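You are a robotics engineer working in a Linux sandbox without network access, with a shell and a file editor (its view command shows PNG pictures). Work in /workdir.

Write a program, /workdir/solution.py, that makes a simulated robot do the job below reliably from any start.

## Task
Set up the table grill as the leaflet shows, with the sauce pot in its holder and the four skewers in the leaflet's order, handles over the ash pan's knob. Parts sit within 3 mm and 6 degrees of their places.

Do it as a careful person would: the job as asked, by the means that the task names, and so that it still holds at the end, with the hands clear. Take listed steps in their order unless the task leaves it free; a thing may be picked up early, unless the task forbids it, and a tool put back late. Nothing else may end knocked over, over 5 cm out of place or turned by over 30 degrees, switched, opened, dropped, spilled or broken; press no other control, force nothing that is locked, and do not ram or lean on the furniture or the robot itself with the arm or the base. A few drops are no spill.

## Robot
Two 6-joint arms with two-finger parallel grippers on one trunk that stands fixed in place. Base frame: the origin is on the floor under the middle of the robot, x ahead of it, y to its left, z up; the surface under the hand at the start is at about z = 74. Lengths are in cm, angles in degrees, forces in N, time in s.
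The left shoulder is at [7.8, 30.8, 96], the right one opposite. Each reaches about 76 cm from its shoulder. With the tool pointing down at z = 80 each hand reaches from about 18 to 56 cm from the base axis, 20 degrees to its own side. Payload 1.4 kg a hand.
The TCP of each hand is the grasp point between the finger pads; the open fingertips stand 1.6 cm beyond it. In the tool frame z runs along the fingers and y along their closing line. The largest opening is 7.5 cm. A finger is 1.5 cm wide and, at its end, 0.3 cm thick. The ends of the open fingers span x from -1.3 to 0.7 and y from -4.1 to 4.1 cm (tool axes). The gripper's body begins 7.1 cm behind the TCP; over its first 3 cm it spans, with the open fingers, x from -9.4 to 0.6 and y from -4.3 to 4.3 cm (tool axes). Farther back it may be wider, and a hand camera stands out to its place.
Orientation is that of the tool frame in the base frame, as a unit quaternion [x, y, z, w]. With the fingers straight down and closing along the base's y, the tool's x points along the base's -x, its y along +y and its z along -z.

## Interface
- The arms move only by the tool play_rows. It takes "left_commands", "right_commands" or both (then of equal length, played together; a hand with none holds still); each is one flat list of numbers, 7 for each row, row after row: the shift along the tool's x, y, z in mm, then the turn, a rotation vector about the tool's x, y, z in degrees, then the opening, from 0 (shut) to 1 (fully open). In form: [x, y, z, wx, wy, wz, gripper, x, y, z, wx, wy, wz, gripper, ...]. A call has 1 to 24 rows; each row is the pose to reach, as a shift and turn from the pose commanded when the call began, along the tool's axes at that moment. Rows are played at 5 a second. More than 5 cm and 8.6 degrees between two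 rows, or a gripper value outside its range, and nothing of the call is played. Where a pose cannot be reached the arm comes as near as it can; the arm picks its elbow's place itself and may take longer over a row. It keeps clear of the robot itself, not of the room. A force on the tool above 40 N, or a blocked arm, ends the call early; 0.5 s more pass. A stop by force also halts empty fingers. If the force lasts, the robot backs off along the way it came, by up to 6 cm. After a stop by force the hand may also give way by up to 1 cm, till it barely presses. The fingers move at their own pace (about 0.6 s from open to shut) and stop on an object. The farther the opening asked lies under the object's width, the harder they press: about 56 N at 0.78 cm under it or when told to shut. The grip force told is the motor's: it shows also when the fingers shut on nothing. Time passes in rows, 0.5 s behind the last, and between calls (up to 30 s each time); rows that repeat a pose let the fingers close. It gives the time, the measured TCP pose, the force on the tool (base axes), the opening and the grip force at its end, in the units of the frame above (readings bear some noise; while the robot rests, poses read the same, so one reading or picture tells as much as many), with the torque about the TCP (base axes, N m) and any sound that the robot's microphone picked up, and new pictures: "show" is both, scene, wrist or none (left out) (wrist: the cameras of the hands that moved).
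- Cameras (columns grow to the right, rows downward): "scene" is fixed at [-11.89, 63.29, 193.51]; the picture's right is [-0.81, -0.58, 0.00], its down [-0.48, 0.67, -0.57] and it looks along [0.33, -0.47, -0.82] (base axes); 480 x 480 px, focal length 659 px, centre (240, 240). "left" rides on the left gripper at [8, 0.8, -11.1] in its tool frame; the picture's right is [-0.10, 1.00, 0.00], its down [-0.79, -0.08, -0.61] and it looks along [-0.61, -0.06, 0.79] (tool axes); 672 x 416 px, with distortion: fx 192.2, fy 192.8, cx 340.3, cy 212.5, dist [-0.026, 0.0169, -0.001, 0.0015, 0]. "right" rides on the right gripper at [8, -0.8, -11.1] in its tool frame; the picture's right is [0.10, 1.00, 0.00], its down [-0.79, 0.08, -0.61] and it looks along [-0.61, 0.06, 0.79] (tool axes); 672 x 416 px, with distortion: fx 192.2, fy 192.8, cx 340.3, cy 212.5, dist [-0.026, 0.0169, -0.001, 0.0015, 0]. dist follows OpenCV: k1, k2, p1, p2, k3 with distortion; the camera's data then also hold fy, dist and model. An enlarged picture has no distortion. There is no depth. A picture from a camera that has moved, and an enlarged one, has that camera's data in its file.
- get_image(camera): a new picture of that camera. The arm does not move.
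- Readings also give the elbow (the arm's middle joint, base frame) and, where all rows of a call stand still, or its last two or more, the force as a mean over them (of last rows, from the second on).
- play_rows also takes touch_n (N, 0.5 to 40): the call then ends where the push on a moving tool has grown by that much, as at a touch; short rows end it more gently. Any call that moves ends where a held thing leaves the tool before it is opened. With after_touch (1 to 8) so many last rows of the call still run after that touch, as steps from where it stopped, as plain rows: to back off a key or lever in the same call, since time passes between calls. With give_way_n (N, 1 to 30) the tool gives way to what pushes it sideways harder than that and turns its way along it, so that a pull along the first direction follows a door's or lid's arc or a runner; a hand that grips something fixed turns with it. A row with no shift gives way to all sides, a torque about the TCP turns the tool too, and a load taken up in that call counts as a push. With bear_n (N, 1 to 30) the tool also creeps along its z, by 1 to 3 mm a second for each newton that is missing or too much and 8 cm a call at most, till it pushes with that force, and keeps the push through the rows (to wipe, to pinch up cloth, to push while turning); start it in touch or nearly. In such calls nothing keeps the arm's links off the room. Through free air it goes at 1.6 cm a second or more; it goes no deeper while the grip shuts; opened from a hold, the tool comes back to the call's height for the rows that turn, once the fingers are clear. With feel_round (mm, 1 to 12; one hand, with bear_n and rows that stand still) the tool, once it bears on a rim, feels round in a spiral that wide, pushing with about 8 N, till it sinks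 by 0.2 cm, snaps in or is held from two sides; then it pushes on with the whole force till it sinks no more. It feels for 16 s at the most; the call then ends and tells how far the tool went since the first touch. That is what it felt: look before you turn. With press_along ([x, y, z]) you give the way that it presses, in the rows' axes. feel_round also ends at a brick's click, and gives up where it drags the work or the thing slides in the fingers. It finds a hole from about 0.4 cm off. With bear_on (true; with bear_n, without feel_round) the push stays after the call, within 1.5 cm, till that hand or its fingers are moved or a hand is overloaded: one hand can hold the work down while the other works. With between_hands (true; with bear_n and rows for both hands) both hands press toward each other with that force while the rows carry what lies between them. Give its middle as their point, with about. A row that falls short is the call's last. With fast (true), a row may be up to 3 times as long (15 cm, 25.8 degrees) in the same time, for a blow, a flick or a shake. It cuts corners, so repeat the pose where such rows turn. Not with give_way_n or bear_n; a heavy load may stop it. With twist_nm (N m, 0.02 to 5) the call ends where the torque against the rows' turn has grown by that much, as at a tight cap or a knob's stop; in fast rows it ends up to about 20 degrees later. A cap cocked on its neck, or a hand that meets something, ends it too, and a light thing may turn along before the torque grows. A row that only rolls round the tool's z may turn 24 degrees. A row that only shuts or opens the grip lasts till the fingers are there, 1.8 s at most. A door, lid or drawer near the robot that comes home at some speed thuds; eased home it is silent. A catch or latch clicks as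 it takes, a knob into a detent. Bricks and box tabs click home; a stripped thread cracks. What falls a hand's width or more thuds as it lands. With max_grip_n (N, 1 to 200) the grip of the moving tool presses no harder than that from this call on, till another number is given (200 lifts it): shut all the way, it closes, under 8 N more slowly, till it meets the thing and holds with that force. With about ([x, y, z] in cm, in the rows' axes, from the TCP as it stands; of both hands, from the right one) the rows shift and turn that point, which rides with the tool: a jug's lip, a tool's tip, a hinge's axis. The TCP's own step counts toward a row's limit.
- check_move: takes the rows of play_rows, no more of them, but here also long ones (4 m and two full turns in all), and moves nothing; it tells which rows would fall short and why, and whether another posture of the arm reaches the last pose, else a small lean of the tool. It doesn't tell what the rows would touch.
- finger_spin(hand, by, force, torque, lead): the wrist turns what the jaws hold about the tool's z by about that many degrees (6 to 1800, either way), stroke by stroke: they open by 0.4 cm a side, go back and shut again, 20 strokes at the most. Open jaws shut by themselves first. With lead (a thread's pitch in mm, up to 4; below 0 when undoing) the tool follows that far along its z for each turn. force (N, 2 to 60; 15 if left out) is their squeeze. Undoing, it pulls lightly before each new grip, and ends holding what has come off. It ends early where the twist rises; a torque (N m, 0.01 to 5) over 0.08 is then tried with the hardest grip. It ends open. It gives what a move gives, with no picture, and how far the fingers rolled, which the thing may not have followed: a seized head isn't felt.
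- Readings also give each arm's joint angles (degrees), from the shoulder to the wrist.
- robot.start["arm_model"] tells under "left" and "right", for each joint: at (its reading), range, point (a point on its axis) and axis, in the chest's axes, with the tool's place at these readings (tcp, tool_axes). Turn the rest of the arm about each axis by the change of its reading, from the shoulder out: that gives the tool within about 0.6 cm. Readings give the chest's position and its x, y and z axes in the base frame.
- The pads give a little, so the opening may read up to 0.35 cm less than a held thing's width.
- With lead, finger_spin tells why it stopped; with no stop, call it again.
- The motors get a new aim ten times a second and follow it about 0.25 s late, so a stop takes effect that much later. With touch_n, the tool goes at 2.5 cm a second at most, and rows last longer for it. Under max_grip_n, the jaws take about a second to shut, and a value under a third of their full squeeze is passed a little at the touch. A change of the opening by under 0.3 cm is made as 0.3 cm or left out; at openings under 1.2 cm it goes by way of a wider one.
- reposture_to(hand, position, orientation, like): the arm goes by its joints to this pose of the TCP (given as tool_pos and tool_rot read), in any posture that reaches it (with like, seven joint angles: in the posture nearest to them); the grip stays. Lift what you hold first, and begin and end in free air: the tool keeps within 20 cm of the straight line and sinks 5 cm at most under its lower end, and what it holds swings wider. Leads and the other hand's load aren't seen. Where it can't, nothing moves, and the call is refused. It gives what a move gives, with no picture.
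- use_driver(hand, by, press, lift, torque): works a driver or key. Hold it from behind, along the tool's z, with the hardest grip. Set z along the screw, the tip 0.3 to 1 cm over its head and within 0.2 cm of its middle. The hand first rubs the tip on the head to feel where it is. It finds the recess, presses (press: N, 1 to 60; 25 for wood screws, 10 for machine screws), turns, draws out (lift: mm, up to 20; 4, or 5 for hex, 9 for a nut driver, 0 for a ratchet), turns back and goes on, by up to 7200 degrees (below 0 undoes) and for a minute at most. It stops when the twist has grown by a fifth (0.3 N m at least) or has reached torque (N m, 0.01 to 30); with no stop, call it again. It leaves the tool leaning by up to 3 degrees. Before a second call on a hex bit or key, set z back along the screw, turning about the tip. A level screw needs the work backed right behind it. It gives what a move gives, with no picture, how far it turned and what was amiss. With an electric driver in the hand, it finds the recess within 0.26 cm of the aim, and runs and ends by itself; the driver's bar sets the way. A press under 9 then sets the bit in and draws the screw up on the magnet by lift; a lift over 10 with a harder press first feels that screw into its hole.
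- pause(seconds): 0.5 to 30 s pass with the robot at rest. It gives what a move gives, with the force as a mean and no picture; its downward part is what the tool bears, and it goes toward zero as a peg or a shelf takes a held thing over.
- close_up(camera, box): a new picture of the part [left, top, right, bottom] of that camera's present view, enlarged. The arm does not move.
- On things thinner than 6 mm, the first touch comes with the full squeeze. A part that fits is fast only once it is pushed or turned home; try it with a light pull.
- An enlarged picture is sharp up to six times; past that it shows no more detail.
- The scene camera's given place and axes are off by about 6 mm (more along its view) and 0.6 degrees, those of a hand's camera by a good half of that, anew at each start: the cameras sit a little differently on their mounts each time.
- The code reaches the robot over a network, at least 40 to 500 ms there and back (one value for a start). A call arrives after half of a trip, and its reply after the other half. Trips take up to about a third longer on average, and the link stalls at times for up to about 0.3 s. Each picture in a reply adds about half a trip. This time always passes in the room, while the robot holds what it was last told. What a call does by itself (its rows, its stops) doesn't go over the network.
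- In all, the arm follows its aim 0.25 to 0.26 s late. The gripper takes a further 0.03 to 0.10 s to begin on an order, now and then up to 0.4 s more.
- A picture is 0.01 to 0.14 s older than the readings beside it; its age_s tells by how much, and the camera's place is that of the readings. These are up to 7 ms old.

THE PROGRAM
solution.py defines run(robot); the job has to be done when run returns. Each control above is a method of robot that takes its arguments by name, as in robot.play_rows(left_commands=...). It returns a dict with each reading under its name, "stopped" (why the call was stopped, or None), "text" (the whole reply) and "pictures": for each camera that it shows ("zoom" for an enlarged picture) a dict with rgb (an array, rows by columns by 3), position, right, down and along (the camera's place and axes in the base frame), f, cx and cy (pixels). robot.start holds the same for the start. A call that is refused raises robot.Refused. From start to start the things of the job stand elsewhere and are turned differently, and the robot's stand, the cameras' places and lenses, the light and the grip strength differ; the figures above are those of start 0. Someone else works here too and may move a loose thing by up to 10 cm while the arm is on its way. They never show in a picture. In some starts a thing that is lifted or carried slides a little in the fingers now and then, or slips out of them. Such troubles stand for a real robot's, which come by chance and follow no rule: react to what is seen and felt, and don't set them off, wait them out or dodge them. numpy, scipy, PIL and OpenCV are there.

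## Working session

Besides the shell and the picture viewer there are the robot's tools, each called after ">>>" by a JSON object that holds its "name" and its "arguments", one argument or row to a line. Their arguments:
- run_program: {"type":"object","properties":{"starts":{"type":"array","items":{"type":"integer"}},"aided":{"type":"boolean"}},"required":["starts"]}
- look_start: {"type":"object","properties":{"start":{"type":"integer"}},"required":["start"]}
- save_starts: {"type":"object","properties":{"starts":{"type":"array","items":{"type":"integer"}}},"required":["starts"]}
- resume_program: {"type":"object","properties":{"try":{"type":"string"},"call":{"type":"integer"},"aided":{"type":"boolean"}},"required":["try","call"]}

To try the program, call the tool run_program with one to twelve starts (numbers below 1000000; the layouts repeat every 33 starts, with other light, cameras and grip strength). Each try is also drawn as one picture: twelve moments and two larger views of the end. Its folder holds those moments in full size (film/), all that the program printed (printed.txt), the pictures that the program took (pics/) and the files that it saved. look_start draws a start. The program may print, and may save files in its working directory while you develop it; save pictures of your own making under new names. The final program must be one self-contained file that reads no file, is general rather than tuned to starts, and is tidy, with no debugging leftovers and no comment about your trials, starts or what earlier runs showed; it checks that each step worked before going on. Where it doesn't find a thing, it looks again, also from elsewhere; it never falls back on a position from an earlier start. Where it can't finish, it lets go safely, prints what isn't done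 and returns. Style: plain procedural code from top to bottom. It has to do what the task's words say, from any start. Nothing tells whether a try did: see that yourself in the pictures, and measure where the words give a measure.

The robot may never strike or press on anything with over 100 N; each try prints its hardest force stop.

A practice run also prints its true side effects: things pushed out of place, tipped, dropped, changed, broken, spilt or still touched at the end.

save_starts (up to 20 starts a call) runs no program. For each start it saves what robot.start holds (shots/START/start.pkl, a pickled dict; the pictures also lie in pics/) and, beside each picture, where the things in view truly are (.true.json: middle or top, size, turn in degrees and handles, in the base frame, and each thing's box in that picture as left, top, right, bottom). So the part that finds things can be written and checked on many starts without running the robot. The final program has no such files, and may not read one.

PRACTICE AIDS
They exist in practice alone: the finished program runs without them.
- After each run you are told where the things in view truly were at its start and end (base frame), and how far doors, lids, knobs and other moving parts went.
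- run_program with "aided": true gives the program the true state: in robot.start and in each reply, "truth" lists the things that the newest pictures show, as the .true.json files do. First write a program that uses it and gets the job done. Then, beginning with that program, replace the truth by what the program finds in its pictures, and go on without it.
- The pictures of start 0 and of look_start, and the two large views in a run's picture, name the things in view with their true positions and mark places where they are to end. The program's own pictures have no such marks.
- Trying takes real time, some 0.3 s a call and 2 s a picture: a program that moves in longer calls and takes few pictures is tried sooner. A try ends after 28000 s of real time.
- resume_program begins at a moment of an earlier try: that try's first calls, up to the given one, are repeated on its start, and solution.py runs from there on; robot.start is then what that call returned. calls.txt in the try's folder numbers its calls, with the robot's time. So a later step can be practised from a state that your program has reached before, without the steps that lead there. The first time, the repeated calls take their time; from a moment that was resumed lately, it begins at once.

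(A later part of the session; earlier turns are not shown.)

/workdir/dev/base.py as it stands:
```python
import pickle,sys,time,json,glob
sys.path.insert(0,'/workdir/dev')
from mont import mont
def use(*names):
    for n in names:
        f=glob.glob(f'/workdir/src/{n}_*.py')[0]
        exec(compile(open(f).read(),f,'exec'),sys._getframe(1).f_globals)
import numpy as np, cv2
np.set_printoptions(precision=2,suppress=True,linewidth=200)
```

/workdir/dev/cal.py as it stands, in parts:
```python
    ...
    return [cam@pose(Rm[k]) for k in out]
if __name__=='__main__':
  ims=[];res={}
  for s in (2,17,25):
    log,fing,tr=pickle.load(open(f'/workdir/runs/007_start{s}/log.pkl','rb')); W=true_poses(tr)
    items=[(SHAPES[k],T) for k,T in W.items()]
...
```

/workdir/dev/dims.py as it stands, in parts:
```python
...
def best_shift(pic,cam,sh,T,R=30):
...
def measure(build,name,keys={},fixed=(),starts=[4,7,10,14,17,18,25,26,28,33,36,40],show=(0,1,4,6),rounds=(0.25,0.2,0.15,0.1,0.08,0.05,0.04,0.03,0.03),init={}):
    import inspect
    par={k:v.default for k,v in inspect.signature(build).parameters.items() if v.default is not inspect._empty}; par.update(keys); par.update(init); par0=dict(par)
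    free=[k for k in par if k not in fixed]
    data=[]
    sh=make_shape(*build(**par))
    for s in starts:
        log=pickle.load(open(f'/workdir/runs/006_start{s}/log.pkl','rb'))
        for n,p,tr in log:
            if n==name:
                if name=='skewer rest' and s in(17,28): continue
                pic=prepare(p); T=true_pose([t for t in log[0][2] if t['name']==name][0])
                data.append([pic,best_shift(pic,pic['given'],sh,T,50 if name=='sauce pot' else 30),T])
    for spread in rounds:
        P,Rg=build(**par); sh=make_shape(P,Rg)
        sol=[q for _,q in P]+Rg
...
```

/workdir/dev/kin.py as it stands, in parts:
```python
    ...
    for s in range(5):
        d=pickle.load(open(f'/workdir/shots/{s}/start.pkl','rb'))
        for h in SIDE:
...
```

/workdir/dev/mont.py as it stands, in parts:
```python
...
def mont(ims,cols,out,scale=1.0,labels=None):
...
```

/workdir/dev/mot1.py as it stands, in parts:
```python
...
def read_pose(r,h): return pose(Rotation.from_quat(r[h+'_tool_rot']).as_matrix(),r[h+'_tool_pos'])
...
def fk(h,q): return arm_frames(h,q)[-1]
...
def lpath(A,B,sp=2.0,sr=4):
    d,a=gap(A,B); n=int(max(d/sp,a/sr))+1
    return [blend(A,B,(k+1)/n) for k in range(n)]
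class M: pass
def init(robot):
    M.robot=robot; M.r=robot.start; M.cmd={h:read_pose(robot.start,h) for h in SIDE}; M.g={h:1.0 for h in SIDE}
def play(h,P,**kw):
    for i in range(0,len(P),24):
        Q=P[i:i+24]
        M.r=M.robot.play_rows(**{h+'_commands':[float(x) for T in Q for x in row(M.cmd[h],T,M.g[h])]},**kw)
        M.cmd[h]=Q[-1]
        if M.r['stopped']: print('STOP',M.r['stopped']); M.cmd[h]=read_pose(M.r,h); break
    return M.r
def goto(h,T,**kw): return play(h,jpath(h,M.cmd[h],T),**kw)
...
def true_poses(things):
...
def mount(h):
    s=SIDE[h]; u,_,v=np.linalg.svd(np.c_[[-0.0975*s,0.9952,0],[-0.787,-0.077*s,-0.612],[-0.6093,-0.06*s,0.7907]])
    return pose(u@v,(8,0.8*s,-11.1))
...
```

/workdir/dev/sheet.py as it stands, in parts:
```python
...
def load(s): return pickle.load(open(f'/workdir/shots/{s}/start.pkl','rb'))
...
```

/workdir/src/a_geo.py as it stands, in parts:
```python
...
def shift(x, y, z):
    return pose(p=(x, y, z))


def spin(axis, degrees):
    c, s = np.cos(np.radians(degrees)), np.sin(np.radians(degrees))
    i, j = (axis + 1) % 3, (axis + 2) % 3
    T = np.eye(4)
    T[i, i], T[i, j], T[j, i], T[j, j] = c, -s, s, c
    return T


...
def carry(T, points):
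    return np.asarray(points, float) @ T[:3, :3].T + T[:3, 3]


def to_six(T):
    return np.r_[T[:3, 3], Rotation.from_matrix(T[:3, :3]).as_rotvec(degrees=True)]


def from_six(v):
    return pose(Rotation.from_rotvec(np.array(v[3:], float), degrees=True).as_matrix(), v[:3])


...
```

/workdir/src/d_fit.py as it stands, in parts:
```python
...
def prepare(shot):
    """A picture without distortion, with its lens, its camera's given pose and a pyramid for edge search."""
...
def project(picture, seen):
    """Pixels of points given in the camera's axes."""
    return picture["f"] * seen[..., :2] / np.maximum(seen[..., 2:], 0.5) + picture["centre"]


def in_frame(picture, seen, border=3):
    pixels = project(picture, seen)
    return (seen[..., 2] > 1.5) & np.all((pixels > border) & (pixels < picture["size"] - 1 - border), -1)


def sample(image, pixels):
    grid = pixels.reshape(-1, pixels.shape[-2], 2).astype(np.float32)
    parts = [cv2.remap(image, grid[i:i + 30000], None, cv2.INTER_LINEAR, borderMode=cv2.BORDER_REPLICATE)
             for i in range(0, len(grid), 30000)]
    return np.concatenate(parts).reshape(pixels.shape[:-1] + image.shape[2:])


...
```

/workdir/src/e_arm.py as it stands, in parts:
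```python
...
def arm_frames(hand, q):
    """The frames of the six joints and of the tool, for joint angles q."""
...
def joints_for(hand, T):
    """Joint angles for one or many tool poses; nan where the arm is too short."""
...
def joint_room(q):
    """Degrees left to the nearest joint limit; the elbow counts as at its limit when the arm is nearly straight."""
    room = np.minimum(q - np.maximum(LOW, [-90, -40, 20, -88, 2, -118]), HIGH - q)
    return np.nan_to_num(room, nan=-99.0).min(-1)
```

View /workdir/view/a.png

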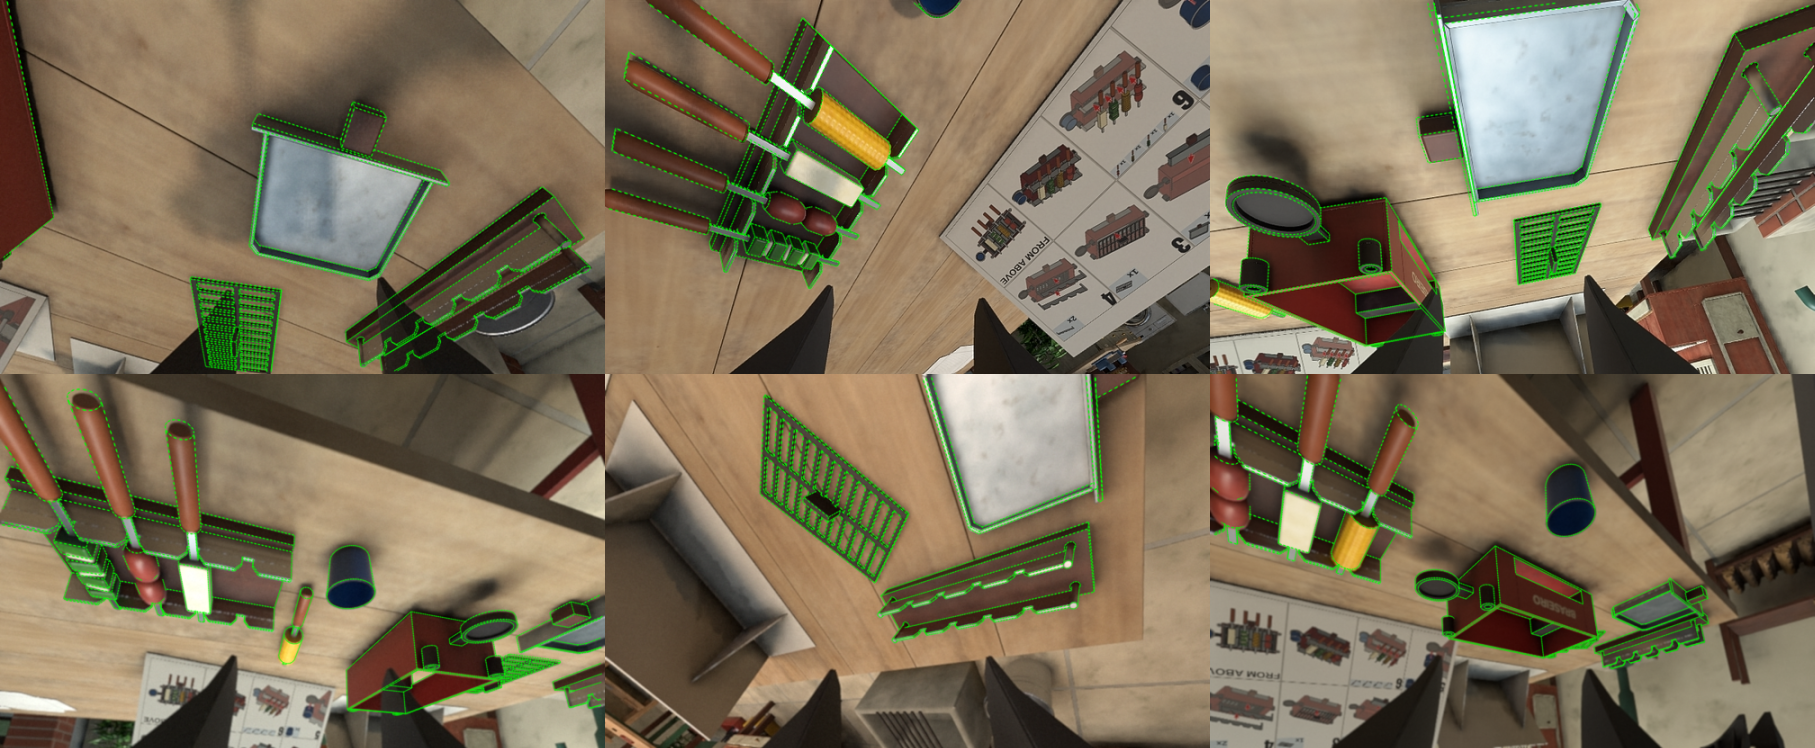

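```bash
cd /workdir; cat > dev/cal2.py <<'E'
from mot1 import *
from scipy.optimize import least_squares
res=pickle.load(open('/workdir/dev/cal.pkl','rb'))
def torques(h,q):
    F=arm_frames(h,q); s=SIDE[h]
    ax=[-s*F[0][:3,2],F[1][:3,1],F[2][:3,1],F[3][:3,1],s*F[4][:3,0],s*F[5][:3,2]]
    ms=[(1,1.4,(0,0,13)),(2,1.0,(12,0,5)),(3,0.45,(0,0,-5)),(4,0.4,(0,0,-1)),(5,0.7,(0,0,-8))]
    t=np.zeros(6)
    for k,m,c in ms:
        p=carry(F[k],c)
        for j in range(k+1): t[j]+=np.cross(p-F[j][:3,3],[0,0,-9.81*m])@ax[j]/100
    return t
def model(h,q,x,t,sg,mode):
    dq=x[:6].copy()
    if 'g' in mode: dq+=x[12:18]*t
    if 'b' in mode: dq+=x[18:24]*np.tanh(t/0.05)
    if 'f' in mode: dq+=x[24:30]*sg
    if 's' in mode: dq+=x[30:36]*(q-[0,20,90,45,90,0])/100
    B=from_six(x[36:42]) if 'B' in mode else np.eye(4)
    o=shift(6,30*SIDE[h],92)
    return o@B@inv(o)@fk(h,q+dq)@mount(h)@from_six(x[6:12])
for mode in ['','g','gb','gf','gs','gB','gbfsB']:
  print('mode',mode)
  for s in res:
    for h in SIDE:
        D=[d for d in res[s] if d[0]==h and d[4]>0.5]
        Q=[joints_for(h,d[2]) for d in D]; Tq=[torques(h,q) for q in Q]; Sg=[np.sign(joints_for(h,d[6])-q) for d,q in zip(D,Q)]
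        def f(x,raw=False):
            r=np.array([to_six(inv(model(h,q,x,t,sg,mode))@d[3]) for d,q,t,sg in zip(D,Q,Tq,Sg)])
            return r if raw else np.r_[(r/[.08,.08,.08,.12,.12,.12]).ravel(),x/2]
        o=least_squares(f,np.zeros(42),loss='soft_l1'); x=o.x
        r=f(x,True)
        print(s,h[0],len(D),'rms',np.sqrt(np.mean(r**2,0)),*(['off',x[:6],'mnt',x[6:12],'g',x[12:18]] if mode in('g',) else ['b',x[18:24],'f',x[24:30],'s',x[30:36],'B',x[36:]] if len(mode)>3 else []))
E
cd dev; time python3 cal2.py
```

```text
mode 
2 l 30 rms [0.16 0.15 0.14 0.26 0.29 0.25]
2 r 30 rms [0.14 0.16 0.12 0.39 0.31 0.25]
17 l 30 rms [0.25 0.24 0.24 0.34 0.31 0.28]
17 r 30 rms [0.13 0.25 0.11 0.37 0.25 0.29]
25 l 30 rms [0.33 0.27 0.2  0.34 0.33 0.3 ]
25 r 30 rms [0.15 0.14 0.11 0.37 0.28 0.21]
mode g
2 l 30 rms [0.13 0.14 0.12 0.24 0.21 0.21] off [-0.46 -0.63 -1.1   0.23 -1.07  0.33] mnt [-0.19  0.05 -0.23  0.1   0.28 -0.15] g [0.   0.07 0.24 0.44 0.69 0.  ]
2 r 30 rms [0.13 0.15 0.09 0.36 0.28 0.23] off [ 0.42 -0.93  1.74 -0.87  0.98 -0.34] mnt [-0.   -0.18 -0.33  0.44  0.52 -0.02] g [-0.    0.08 -0.21  0.57 -0.25  0.  ]
17 l 30 rms [0.24 0.23 0.24 0.29 0.3  0.26] off [ 0.2  -1.68  1.6  -1.78  0.35  0.31] mnt [ 0.11  0.11 -0.2   0.05  0.04 -0.4 ] g [ 0.    0.04 -0.01  0.39  0.65  0.  ]
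17 r 30 rms [0.12 0.24 0.1  0.32 0.23 0.25] off [ 0.07 -0.91  0.82 -0.75 -0.1  -0.47] mnt [-0.42 -0.23  0.15  0.18 -0.02 -0.49] g [ 0.    0.04 -0.05  0.41  1.34  0.  ]
25 l 30 rms [0.31 0.27 0.2  0.3  0.32 0.27] off [-0.71  0.81 -3.92  2.96 -0.85 -0.86] mnt [ 0.01 -0.65  0.55 -0.07 -0.58  0.59] g [0.   0.03 0.37 0.5  0.69 0.  ]
25 r 30 rms [0.14 0.14 0.11 0.34 0.25 0.21] off [ 0.05 -0.02 -0.61  0.73 -0.42 -2.49] mnt [-0.31 -0.16 -0.25  0.37  0.9  -1.61] g [ 0.    0.04  0.01  0.53 -0.31  0.  ]
mode gb
2 l 30 rms [0.13 0.14 0.12 0.23 0.21 0.21]
2 r 30 rms [0.13 0.15 0.09 0.36 0.27 0.23]
17 l 30 rms [0.24 0.23 0.24 0.29 0.3  0.26]
17 r 30 rms [0.12 0.24 0.1  0.3  0.22 0.24]
25 l 30 rms [0.31 0.26 0.2  0.29 0.31 0.27]
25 r 30 rms [0.14 0.14 0.11 0.34 0.25 0.21]
mode gf
2 l 30 rms [0.12 0.14 0.13 0.21 0.18 0.21]
2 r 30 rms [0.13 0.15 0.1  0.36 0.25 0.24]
17 l 30 rms [0.24 0.23 0.23 0.28 0.26 0.27]
17 r 30 rms [0.12 0.24 0.09 0.28 0.16 0.23]
25 l 30 rms [0.28 0.23 0.17 0.28 0.3  0.29]
25 r 30 rms [0.13 0.14 0.1  0.33 0.23 0.21]
mode gs
2 l 30 rms [0.13 0.14 0.12 0.23 0.22 0.22]
2 r 30 rms [0.13 0.14 0.08 0.38 0.28 0.21]
17 l 30 rms [0.22 0.21 0.22 0.3  0.33 0.22]
17 r 30 rms [0.12 0.23 0.11 0.31 0.23 0.21]
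25 l 30 rms [0.25 0.21 0.18 0.3  0.33 0.29]
25 r 30 rms [0.14 0.14 0.1  0.33 0.22 0.21]
mode gB
2 l 30 rms [0.11 0.13 0.11 0.17 0.2  0.18]
2 r 30 rms [0.13 0.1  0.08 0.16 0.18 0.21]
17 l 30 rms [0.14 0.19 0.16 0.25 0.28 0.17]
17 r 30 rms [0.09 0.19 0.08 0.28 0.19 0.25]
25 l 30 rms [0.15 0.14 0.11 0.22 0.24 0.27]
25 r 30 rms [0.08 0.11 0.07 0.19 0.18 0.14]
mode gbfsB
2 l 30 rms [0.11 0.13 0.11 0.12 0.14 0.14] b [-0.    0.14 -0.7   0.35 -0.07  0.  ] f [-0.16 -0.03  0.03  0.08  0.03 -0.1 ] s [-0.13  0.2  -0.23 -0.98 -0.18  0.09] B [ 0.26  0.18 -0.2   0.06 -0.91  0.16]
2 r 30 rms [0.13 0.1  0.08 0.15 0.15 0.19] b [ 0.   -0.33  0.44 -0.34  0.03  0.  ] f [-0.07 -0.06 -0.01 -0.03 -0.05 -0.05] s [-0.04 -1.22  0.37  0.55 -0.9   0.03] B [-0.09  0.17  0.16  0.1  -1.08  0.17]
17 l 30 rms [0.14 0.19 0.15 0.24 0.26 0.15] b [-0.    0.33 -0.28 -0.05 -0.12  0.  ] f [-0.1   0.02 -0.03 -0.08 -0.09 -0.06] s [-0.03  0.6  -0.54 -0.97 -0.14 -0.05] B [-0.56 -0.04  0.05  0.03 -0.71 -0.02]
17 r 30 rms [0.09 0.19 0.05 0.24 0.12 0.21] b [-0.    0.01  0.06 -0.02  0.03  0.  ] f [-0.1  -0.03 -0.   -0.03 -0.09 -0.05] s [-0.43 -0.28  0.19 -0.08 -0.8  -0.09] B [-0.4  -0.03 -0.03  0.04 -0.48  0.03]
25 l 30 rms [0.14 0.13 0.11 0.18 0.19 0.22] b [ 0.   -0.06  0.6   0.52  0.17 -0.  ] f [-0.14 -0.14 -0.04 -0.08 -0.1  -0.08] s [0.1  0.41 0.2  0.55 0.17 0.01] B [ 0.92 -0.08 -0.24  0.08 -0.64  0.21]
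25 r 30 rms [0.08 0.1  0.06 0.16 0.14 0.11] b [-0.   -0.11  0.66  0.13  0.05  0.  ] f [-0.09 -0.02 -0.03 -0.04 -0.04 -0.07] s [-0.05 -1.   -0.3  -0.93 -1.25  0.07] B [ 0.34  0.29 -0.12  0.14 -0.97 -0.13]
real	1m25.286s
user	2m6.750s
sys	0m0.080s
```

```bash
cd /workdir/dev; cat > v2.py <<'E'
from mot1 import *
log,fing,tr=pickle.load(open(f'/workdir/runs/007_start2/log.pkl','rb'))
ims=[np.ascontiguousarray(p['rgb'][:,:,::-1]) for h,r,p in fing]
ims=[(255*(i/255.)**0.65).astype(np.uint8) for i in ims]
print([(h,r[h+'_opening'],r[h+'_gripper_force']) for h,r,p in fing])
mont([ims[k] for k in (0,1,2,3,7,10)],3,'/workdir/view/a.png',0.95)
log,fing,tr=pickle.load(open(f'/workdir/runs/007_start25/log.pkl','rb'))
ims2=[(255*(p['rgb'][:,:,::-1]/255.)**0.65).astype(np.uint8) for h,r,p in fing]
mont([ims[k] for k in (11,12,13)]+[ims2[k] for k in (4,5,6)],3,'/workdir/view/b.png',1.1)
E
python3 v2.py
```

```text
[('left', 7.51, 0.0), ('left', 3.8, 0.0), ('left', 1.49, 0.0), ('left', 0.0, 45.8), ('left', 7.43, 0.0), ('left', 7.43, 0.0), ('left', 7.43, 0.1), ('right', 7.51, 0.0), ('right', 3.8, 0.0), ('right', 1.49, 0.0), ('right', 0.0, 45.4), ('right', 7.49, 0.1), ('right', 7.49, 0.0), ('right', 7.49, 0.0)]
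```

View /workdir/view/a.png

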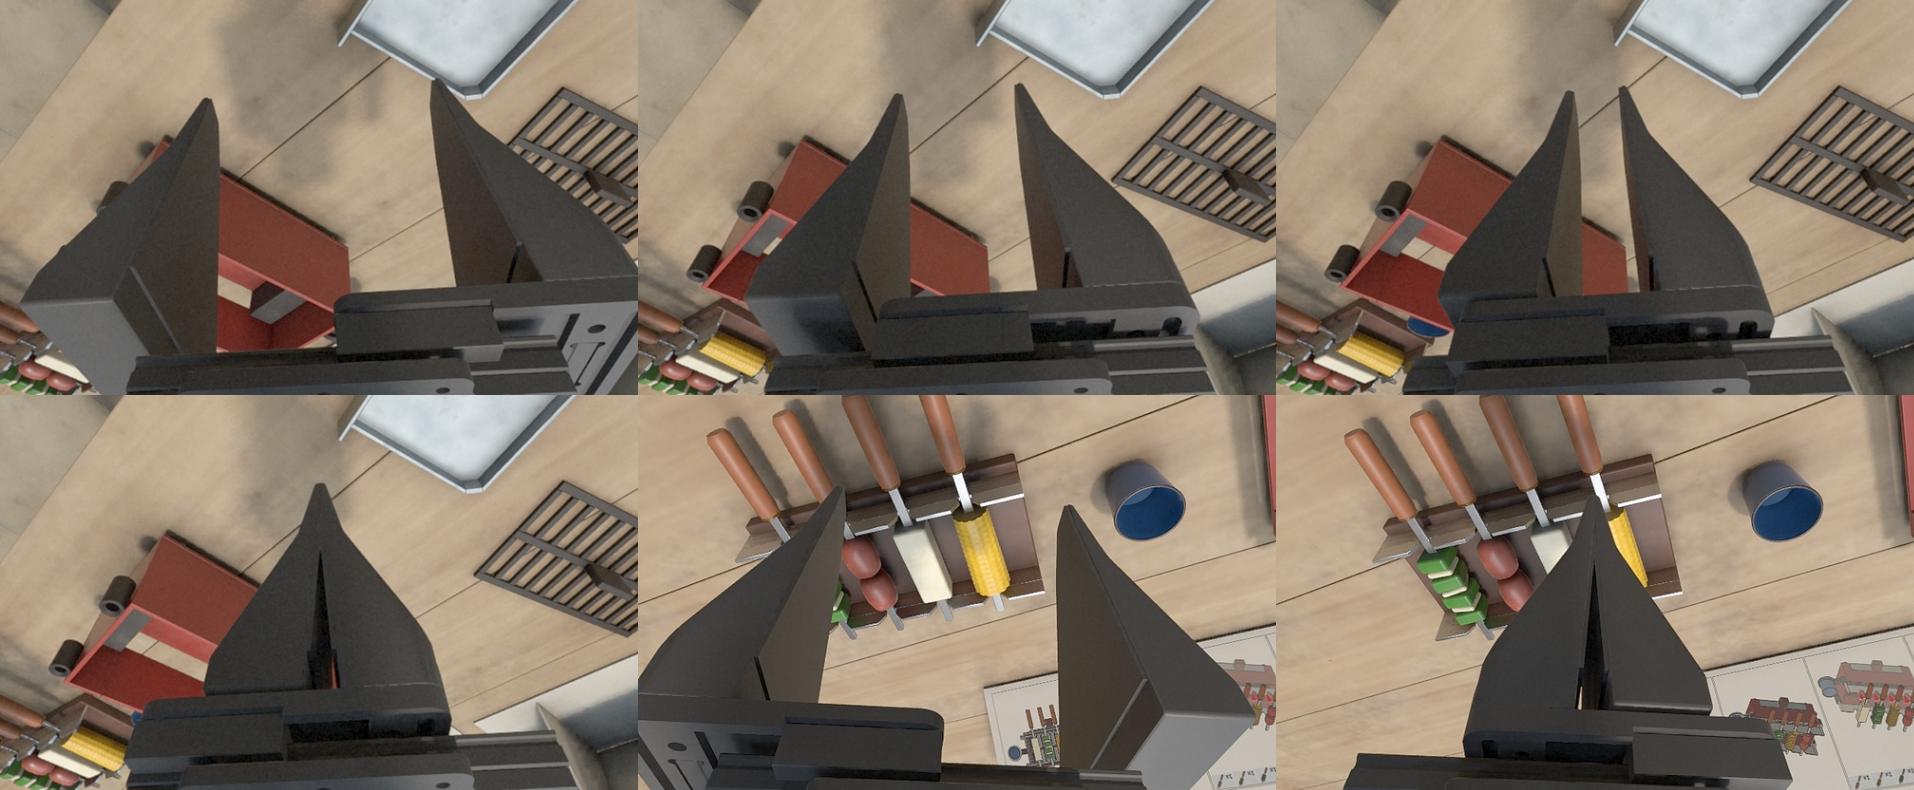

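View /workdir/view/b.png

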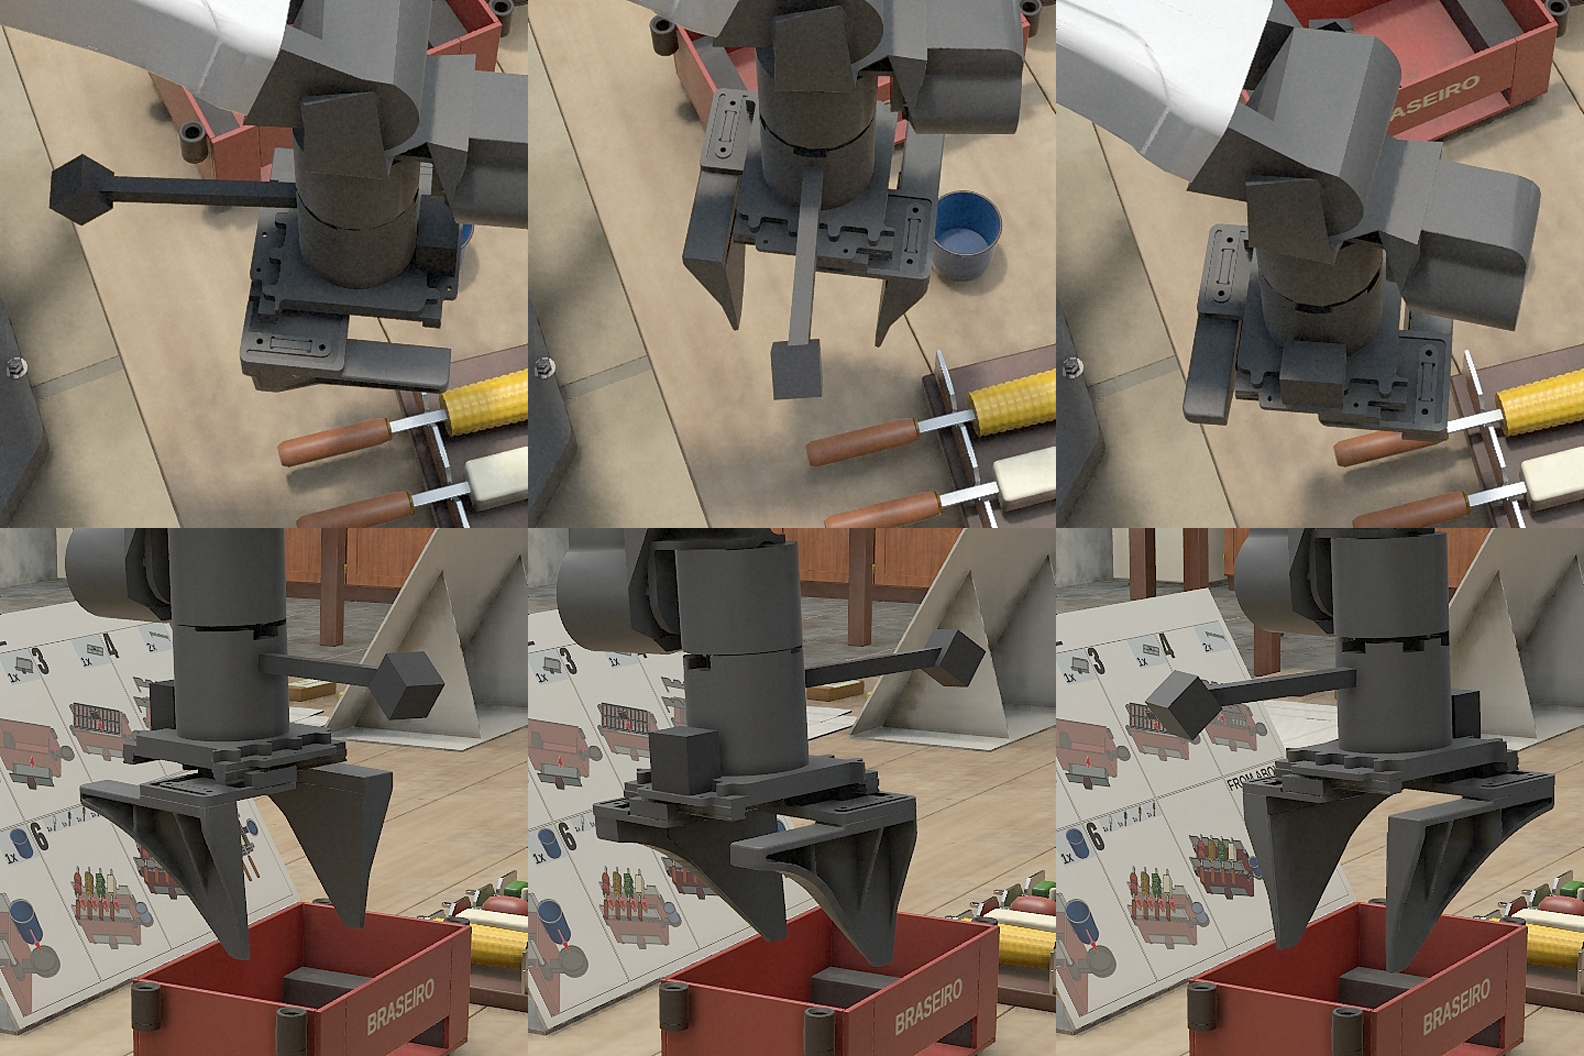

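```bash
cd /workdir/dev; cat > v3.py <<'E'
from mot1 import *
from cal import align
from scipy.optimize import least_squares
res=pickle.load(open('/workdir/dev/cal.pkl','rb'))
out=[]
def calib(s,h):
    D=[d for d in res[s] if d[0]==h and d[4]>0.5]; Q=[joints_for(h,d[2]) for d in D]; o=shift(6,30*SIDE[h],92)
    tl=lambda q,x:o@from_six(x[12:])@inv(o)@fk(h,q+x[:6])
    f=lambda x:np.r_[(np.array([to_six(inv(tl(q,x)@mount(h)@from_six(x[6:12]))@d[3]) for d,q in zip(D,Q)])/[.1,.1,.1,.15,.15,.15]).ravel(),x/np.r_[[2]*6,[.3]*3,[.35]*3,[.2]*3,[1]*3]]
    x=least_squares(f,np.zeros(18),loss='soft_l1').x
    return lambda q:tl(q,x),mount(h)@from_six(x[6:12])
if __name__=='__main__':
  s=25;h='left'
  log,fing,tr=pickle.load(open(f'/workdir/runs/007_start{s}/log.pkl','rb')); W=true_poses(tr)
  tl,mt=calib(s,h)
  # scene camera
  l6=pickle.load(open(f'/workdir/runs/006_start{s}/log.pkl','rb')); pics=[prepare(p) for n,p,t in l6[1:7]]
  ties=[(None,k,T,[.04,.04,.03,.05,.05,.3]) for k,T in W.items()]+[(None,'c',pics[0]['given'],[1,1,1,1,1,1])]
  import dims
  c0=dims.best_shift(pics[0],pics[0]['given'],SHAPES['grill'],W['grill'])
  ps,sh,_=fit({**W,'c':c0},ties,[(p,'c',k,SHAPES[k]) for k in W for p in pics],[.6,.5,.4,.3,.2,.15,.1,.07,.05],[(SHAPES[k],k) for k in W]); cam=ps['c']; print(sh['grill'])
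  def rect(pic,T,fn,u0,u1,v0,v1,k=36):
    u,v=np.meshgrid(np.arange(u0,u1,1/k),np.arange(v0,v1,1/k)); P=np.stack(fn(u,v),-1)
    im=sample(pic['rgb'],project(pic,carry(inv(cam)@T,P)))[:,:,::-1]; im=(255*(im/255.)**0.55).astype(np.uint8)
    for a in range(u0,u1):
        cv2.line(im,((a-u0)*k,0),((a-u0)*k,2000),(0,255,255) if a==0 else (255,128,0),1) if a%2==0 else 0; cv2.putText(im,str(a),((a-u0)*k+2,12),0,0.4,(0,0,255))
    for a in range(v0,v1):
        cv2.line(im,(0,(a-v0)*k),(2000,(a-v0)*k),(0,255,255) if a==0 else (255,128,0),1) if a%2==0 else 0; cv2.putText(im,str(a),(2,(a-v0)*k+12),0,0.4,(0,0,255))
    return im
  for k in (4,5,6):
    _,r,p=fing[k]; pic=prepare(p); T=tl(joints_for(h,read_pose(r,h))); e=carry(inv(T),cam[:3,3]); print(e)
    if abs(e[1])>abs(e[0]):
        out.append(rect(pic,T,lambda u,v:(u,u*0-3.75*np.sign(e[1]),v),-12,4,-10,4))
        out.append(rect(pic,T,lambda u,v:(u,u*0,v),-14,12,-20,-4,22))
    out.append(rect(pic,T,lambda u,v:(u*0+0.8,u,v),-8,8,-10,4))
  mont(out,3,'/workdir/view/a.png')
E
python3 v3.py
```

```text
(np.float64(0.8379879914182106), np.float64(6003.9818322505025))
[ 73.24  67.47 -25.6 ]
[-67.24  74.4  -24.88]
[ 69.53 -71.97 -23.81]
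```

View /workdir/view/a.png

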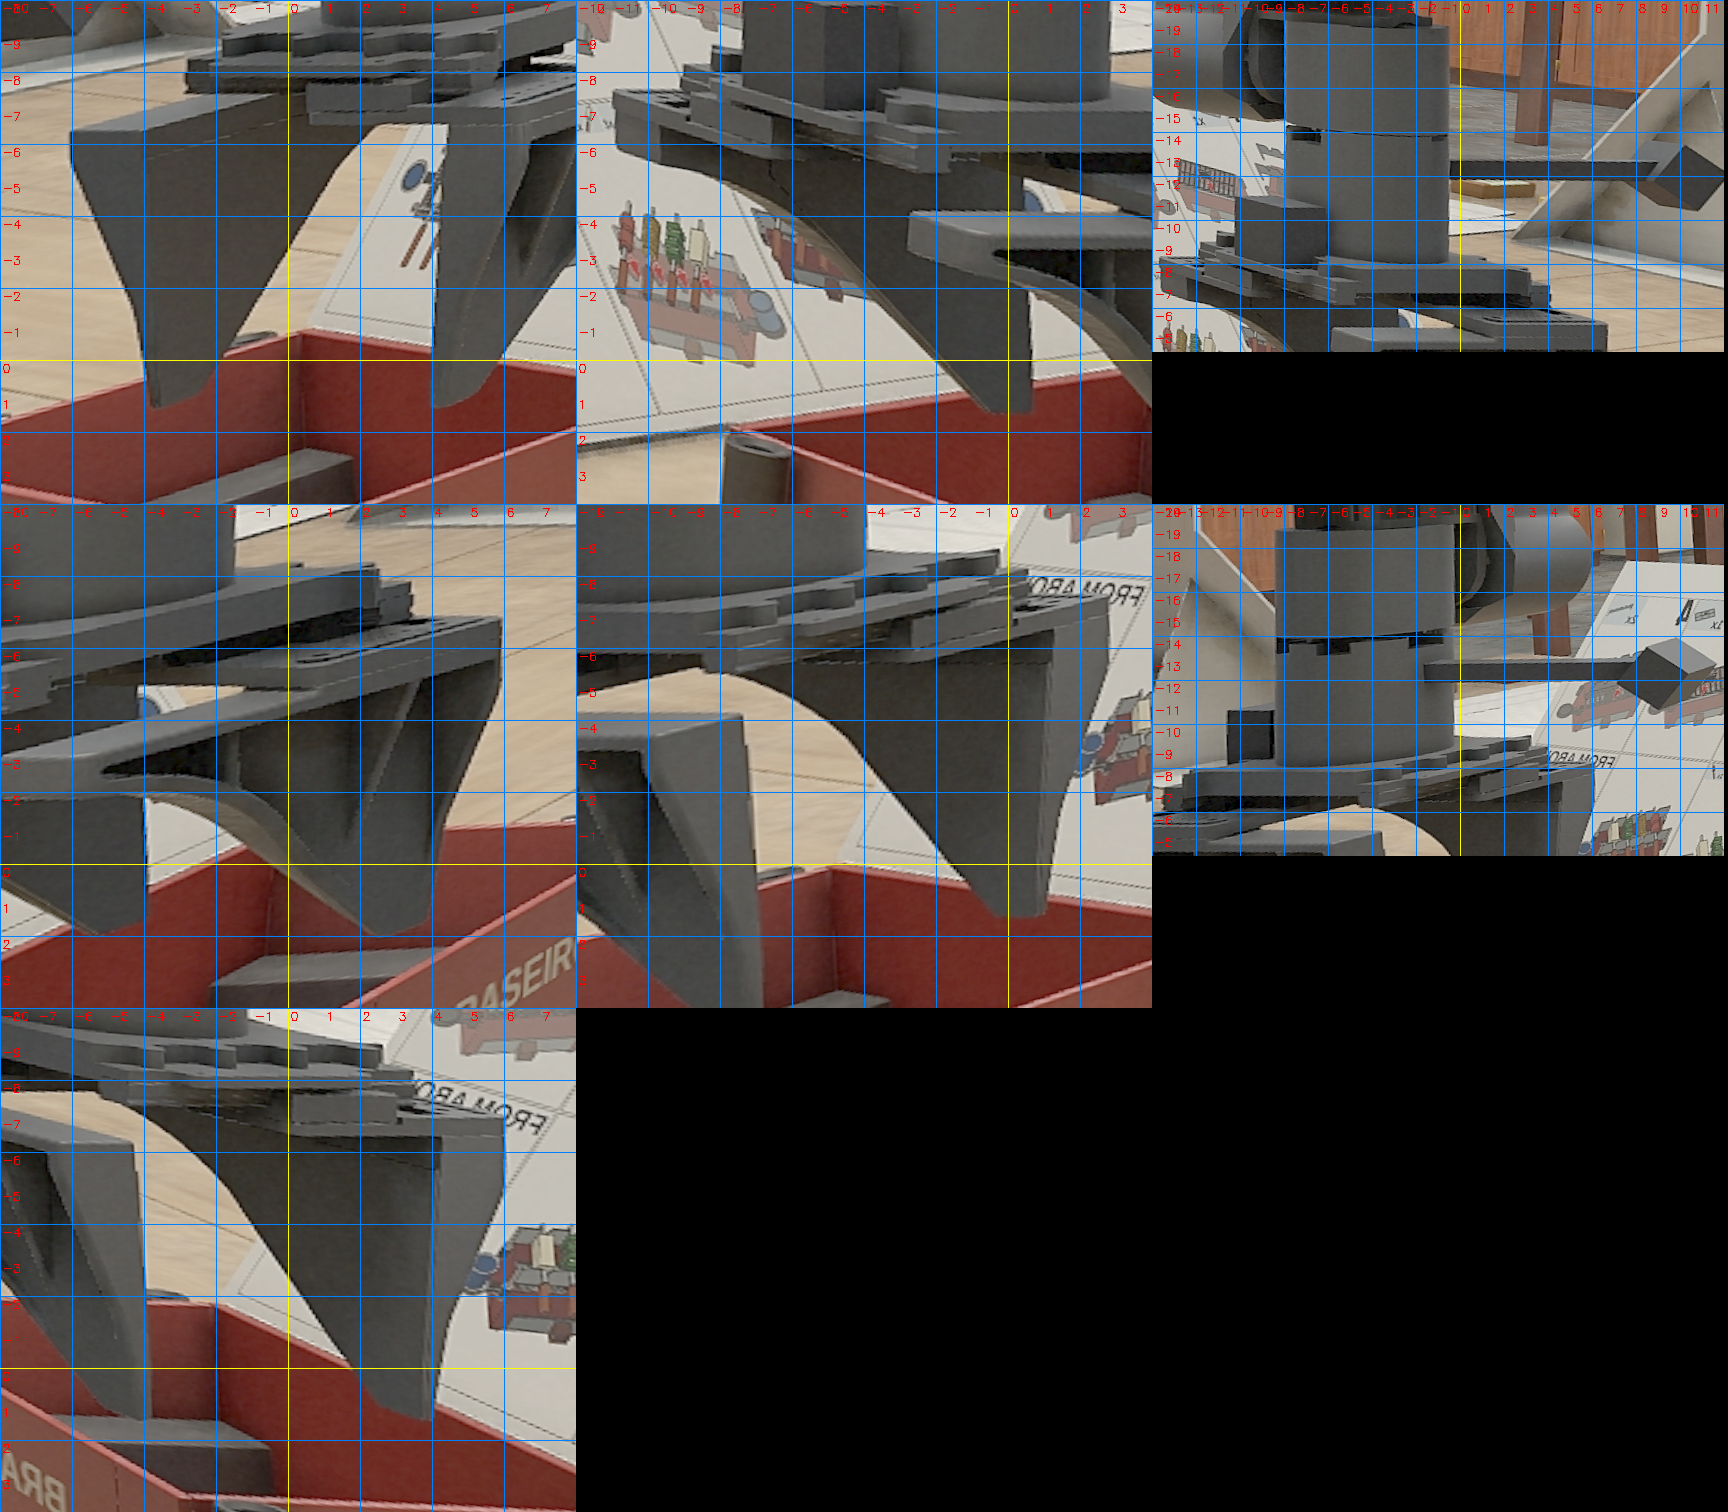

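```bash
cd /workdir; cat > solution.py <<'E'
import sys; sys.path.insert(0,'/workdir/dev')
from mot1 import *
def settle(h,T,n=2):
    for k in range(n):
        e=read_pose(M.r,h); play(h,[T@inv(e)@M.cmd[h]]*2)
def run(robot):
    init(robot)
    W=true_poses(robot.start['truth']); G=W['grill']; h='right'
    T=G@shift(0,-6.3,8.0)@DOWN
    if joint_room(joints_for(h,T))<3: T=T@spin(2,180)
    print(joints_for(h,T))
    goto(h,shift(0,0,8)@T); settle(h,shift(0,0,8)@T)
    play(h,lpath(M.cmd[h],shift(0,0,-8)@M.cmd[h])); settle(h,T)
    print('before',robot.pause(seconds=1)[h+'_force'])
    M.g[h]=0; r=play(h,[M.cmd[h]]*6); print(r[h+'_opening'],r[h+'_gripper_force'])
    play(h,lpath(M.cmd[h],shift(0,0,5)@M.cmd[h],1)); r=robot.pause(seconds=1); print('lifted',r[h+'_force'],r[h+'_ft_torque'],r[h+'_tool_pos'])
    r=robot.get_image(camera='scene'); print([t for t in r['truth'] if t['name']=='table grill'])
    c=shift(*G[:3,3]); B=shift(6,2,0)@c@spin(2,40)@inv(c)@M.cmd[h]; print(joints_for(h,B))
    play(h,lpath(M.cmd[h],B,1,3)); r=robot.get_image(camera='scene'); print([t for t in r['truth'] if t['name']=='table grill'])
    play(h,lpath(M.cmd[h],shift(0,0,-5)@M.cmd[h],0.5))
    M.g[h]=1; r=play(h,[M.cmd[h]]*6)
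    play(h,lpath(M.cmd[h],shift(0,0,12)@M.cmd[h]))
    r=robot.get_image(camera='scene'); print([t for t in r['truth'] if t['name']=='table grill'])
E
```

```text
(no output)
```

>>> {"name": "run_program", "arguments": {
  "starts": [25],
  "aided": true
}}

```text
start 25: the program ran to its end; ended at 27 s after 17 calls; force stops 0; side effects: none; picture: runs/008_start25/film.png
truly, at the start (base frame, cm): table grill middle [50.0, -8.1, 78.6], turned -90.0 degrees; ash pan middle [38.1, 23.8, 75.4], turned -90.0 degrees; fire grate middle [63.4, 21.0, 75.6], turned -57.0 degrees; notched rail middle [48.0, 40.0, 77.4], turned 0.0 degrees; notched rail middle [48.0, 35.6, 77.4], turned 0.0 degrees; sausage skewer middle [45.5, -40.7, 77.3], turned -90.0 degrees; maize skewer middle [45.5, -31.1, 77.3], turned -90.0 degrees; pepper skewer middle [45.5, -45.5, 77.3], turned -90.0 degrees; cheese skewer middle [45.5, -35.9, 77.3], turned -90.0 degrees; sauce pot middle [32.7, -14.9, 76.2], turned 158.0 degrees; rail stand middle [48.0, 37.8, 75.0], turned -90.0 degrees; skewer rest middle [49.0, -38.3, 76.3], turned -90.0 degrees
truly, at the end (base frame, cm): table grill middle [56.3, -8.6, 78.6], turned -53.0 degrees; ash pan middle [38.1, 23.8, 75.4], turned -90.0 degrees; fire grate middle [63.4, 21.0, 75.6], turned -57.0 degrees; notched rail middle [48.0, 40.0, 77.4], turned 0.0 degrees; notched rail middle [48.0, 35.6, 77.4], turned 0.0 degrees; sausage skewer middle [45.5, -40.7, 77.3], turned -90.0 degrees; maize skewer middle [45.5, -31.1, 77.3], turned -90.0 degrees; pepper skewer middle [45.5, -45.5, 77.3], turned -90.0 degrees; cheese skewer middle [45.5, -35.9, 77.3], turned -90.0 degrees; sauce pot middle [32.7, -14.9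, 76.2], turned 158.0 degrees; skewer rest middle [49.0, -38.3, 76.3], turned -90.0 degrees; leaflet middle [81.9, -25.0, 87.3], turned -90.0 degrees; rail stand middle [48.0, 37.8, 75.0], turned -90.0 degrees
[ 37.9   53.44  63.37  63.19  90.   -52.1 ]
before [1.8, 0.3, 0.3]
0.4 60.4
lifted [-10.9, -9.3, -16.3] [-0.12, -0.1, -0.38] [43.27, -5.36, 82.04]
[{'name': 'table grill', 'centre': [50.1, -8.1, 78.8], 'size': [31.5, 13.0, 9.2], 'yaw': -89.0, 'tilt': 2, 'foot_top_z': [74.0, 83.7]}]
[ 31.79  58.61  44.41  77.29  90.79 -97.72]
[{'name': 'table grill', 'centre': [56.6, -8.3, 79.2], 'size': [31.5, 13.0, 9.2], 'yaw': -54.0, 'tilt': 6, 'foot_top_z': [73.9, 84.5]}]
[{'name': 'table grill', 'centre': [56.3, -8.6, 78.6], 'size': [31.5, 13.0, 9.2], 'yaw': -53.0, 'tilt': 0, 'foot_top_z': [74.0, 83.2]}]
```

```bash
cd /workdir/dev; cat > v4.py <<'E'
from mot1 import *
def bird(pic,cam,k=3,z=TABLE):
    y,x=np.meshgrid(np.arange(70,-85,-1/k),np.arange(105,10,-1/k)); v=carry(inv(cam),np.stack([x,y,x*0+z],-1))
    return np.ascontiguousarray((sample(pic['rgb'],project(pic,v))*in_frame(pic,v,0)[...,None])[:,:,::-1])
ims=[];L=[]
for s in [0,2,3,4,9,10,11,12,14,15,16,17,19,20,21,22,23,24,26,30]:
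    d=pickle.load(open(f'/workdir/shots/{s}/start.pkl','rb')); pic=prepare(d['pictures']['scene']); im=bird(pic,pic['given'])
    for x in range(20,105,10): cv2.line(im,(0,(105-x)*3),(8,(105-x)*3),(0,255,255)); cv2.putText(im,str(x),(10,(105-x)*3+4),0,0.35,(0,255,255))
    for y in range(-80,70,20): cv2.putText(im,str(y),((70-y)*3-6,282),0,0.35,(0,255,255))
    for sd in(1,-1): cv2.circle(im,((70-30*sd)*3,(105-6)*3),50*3,(0,255,0))
    ims.append(im);L.append(s)
mont(ims,4,'/workdir/view/a.png',1,L)
E
python3 v4.py
```

```text
(no output)
```

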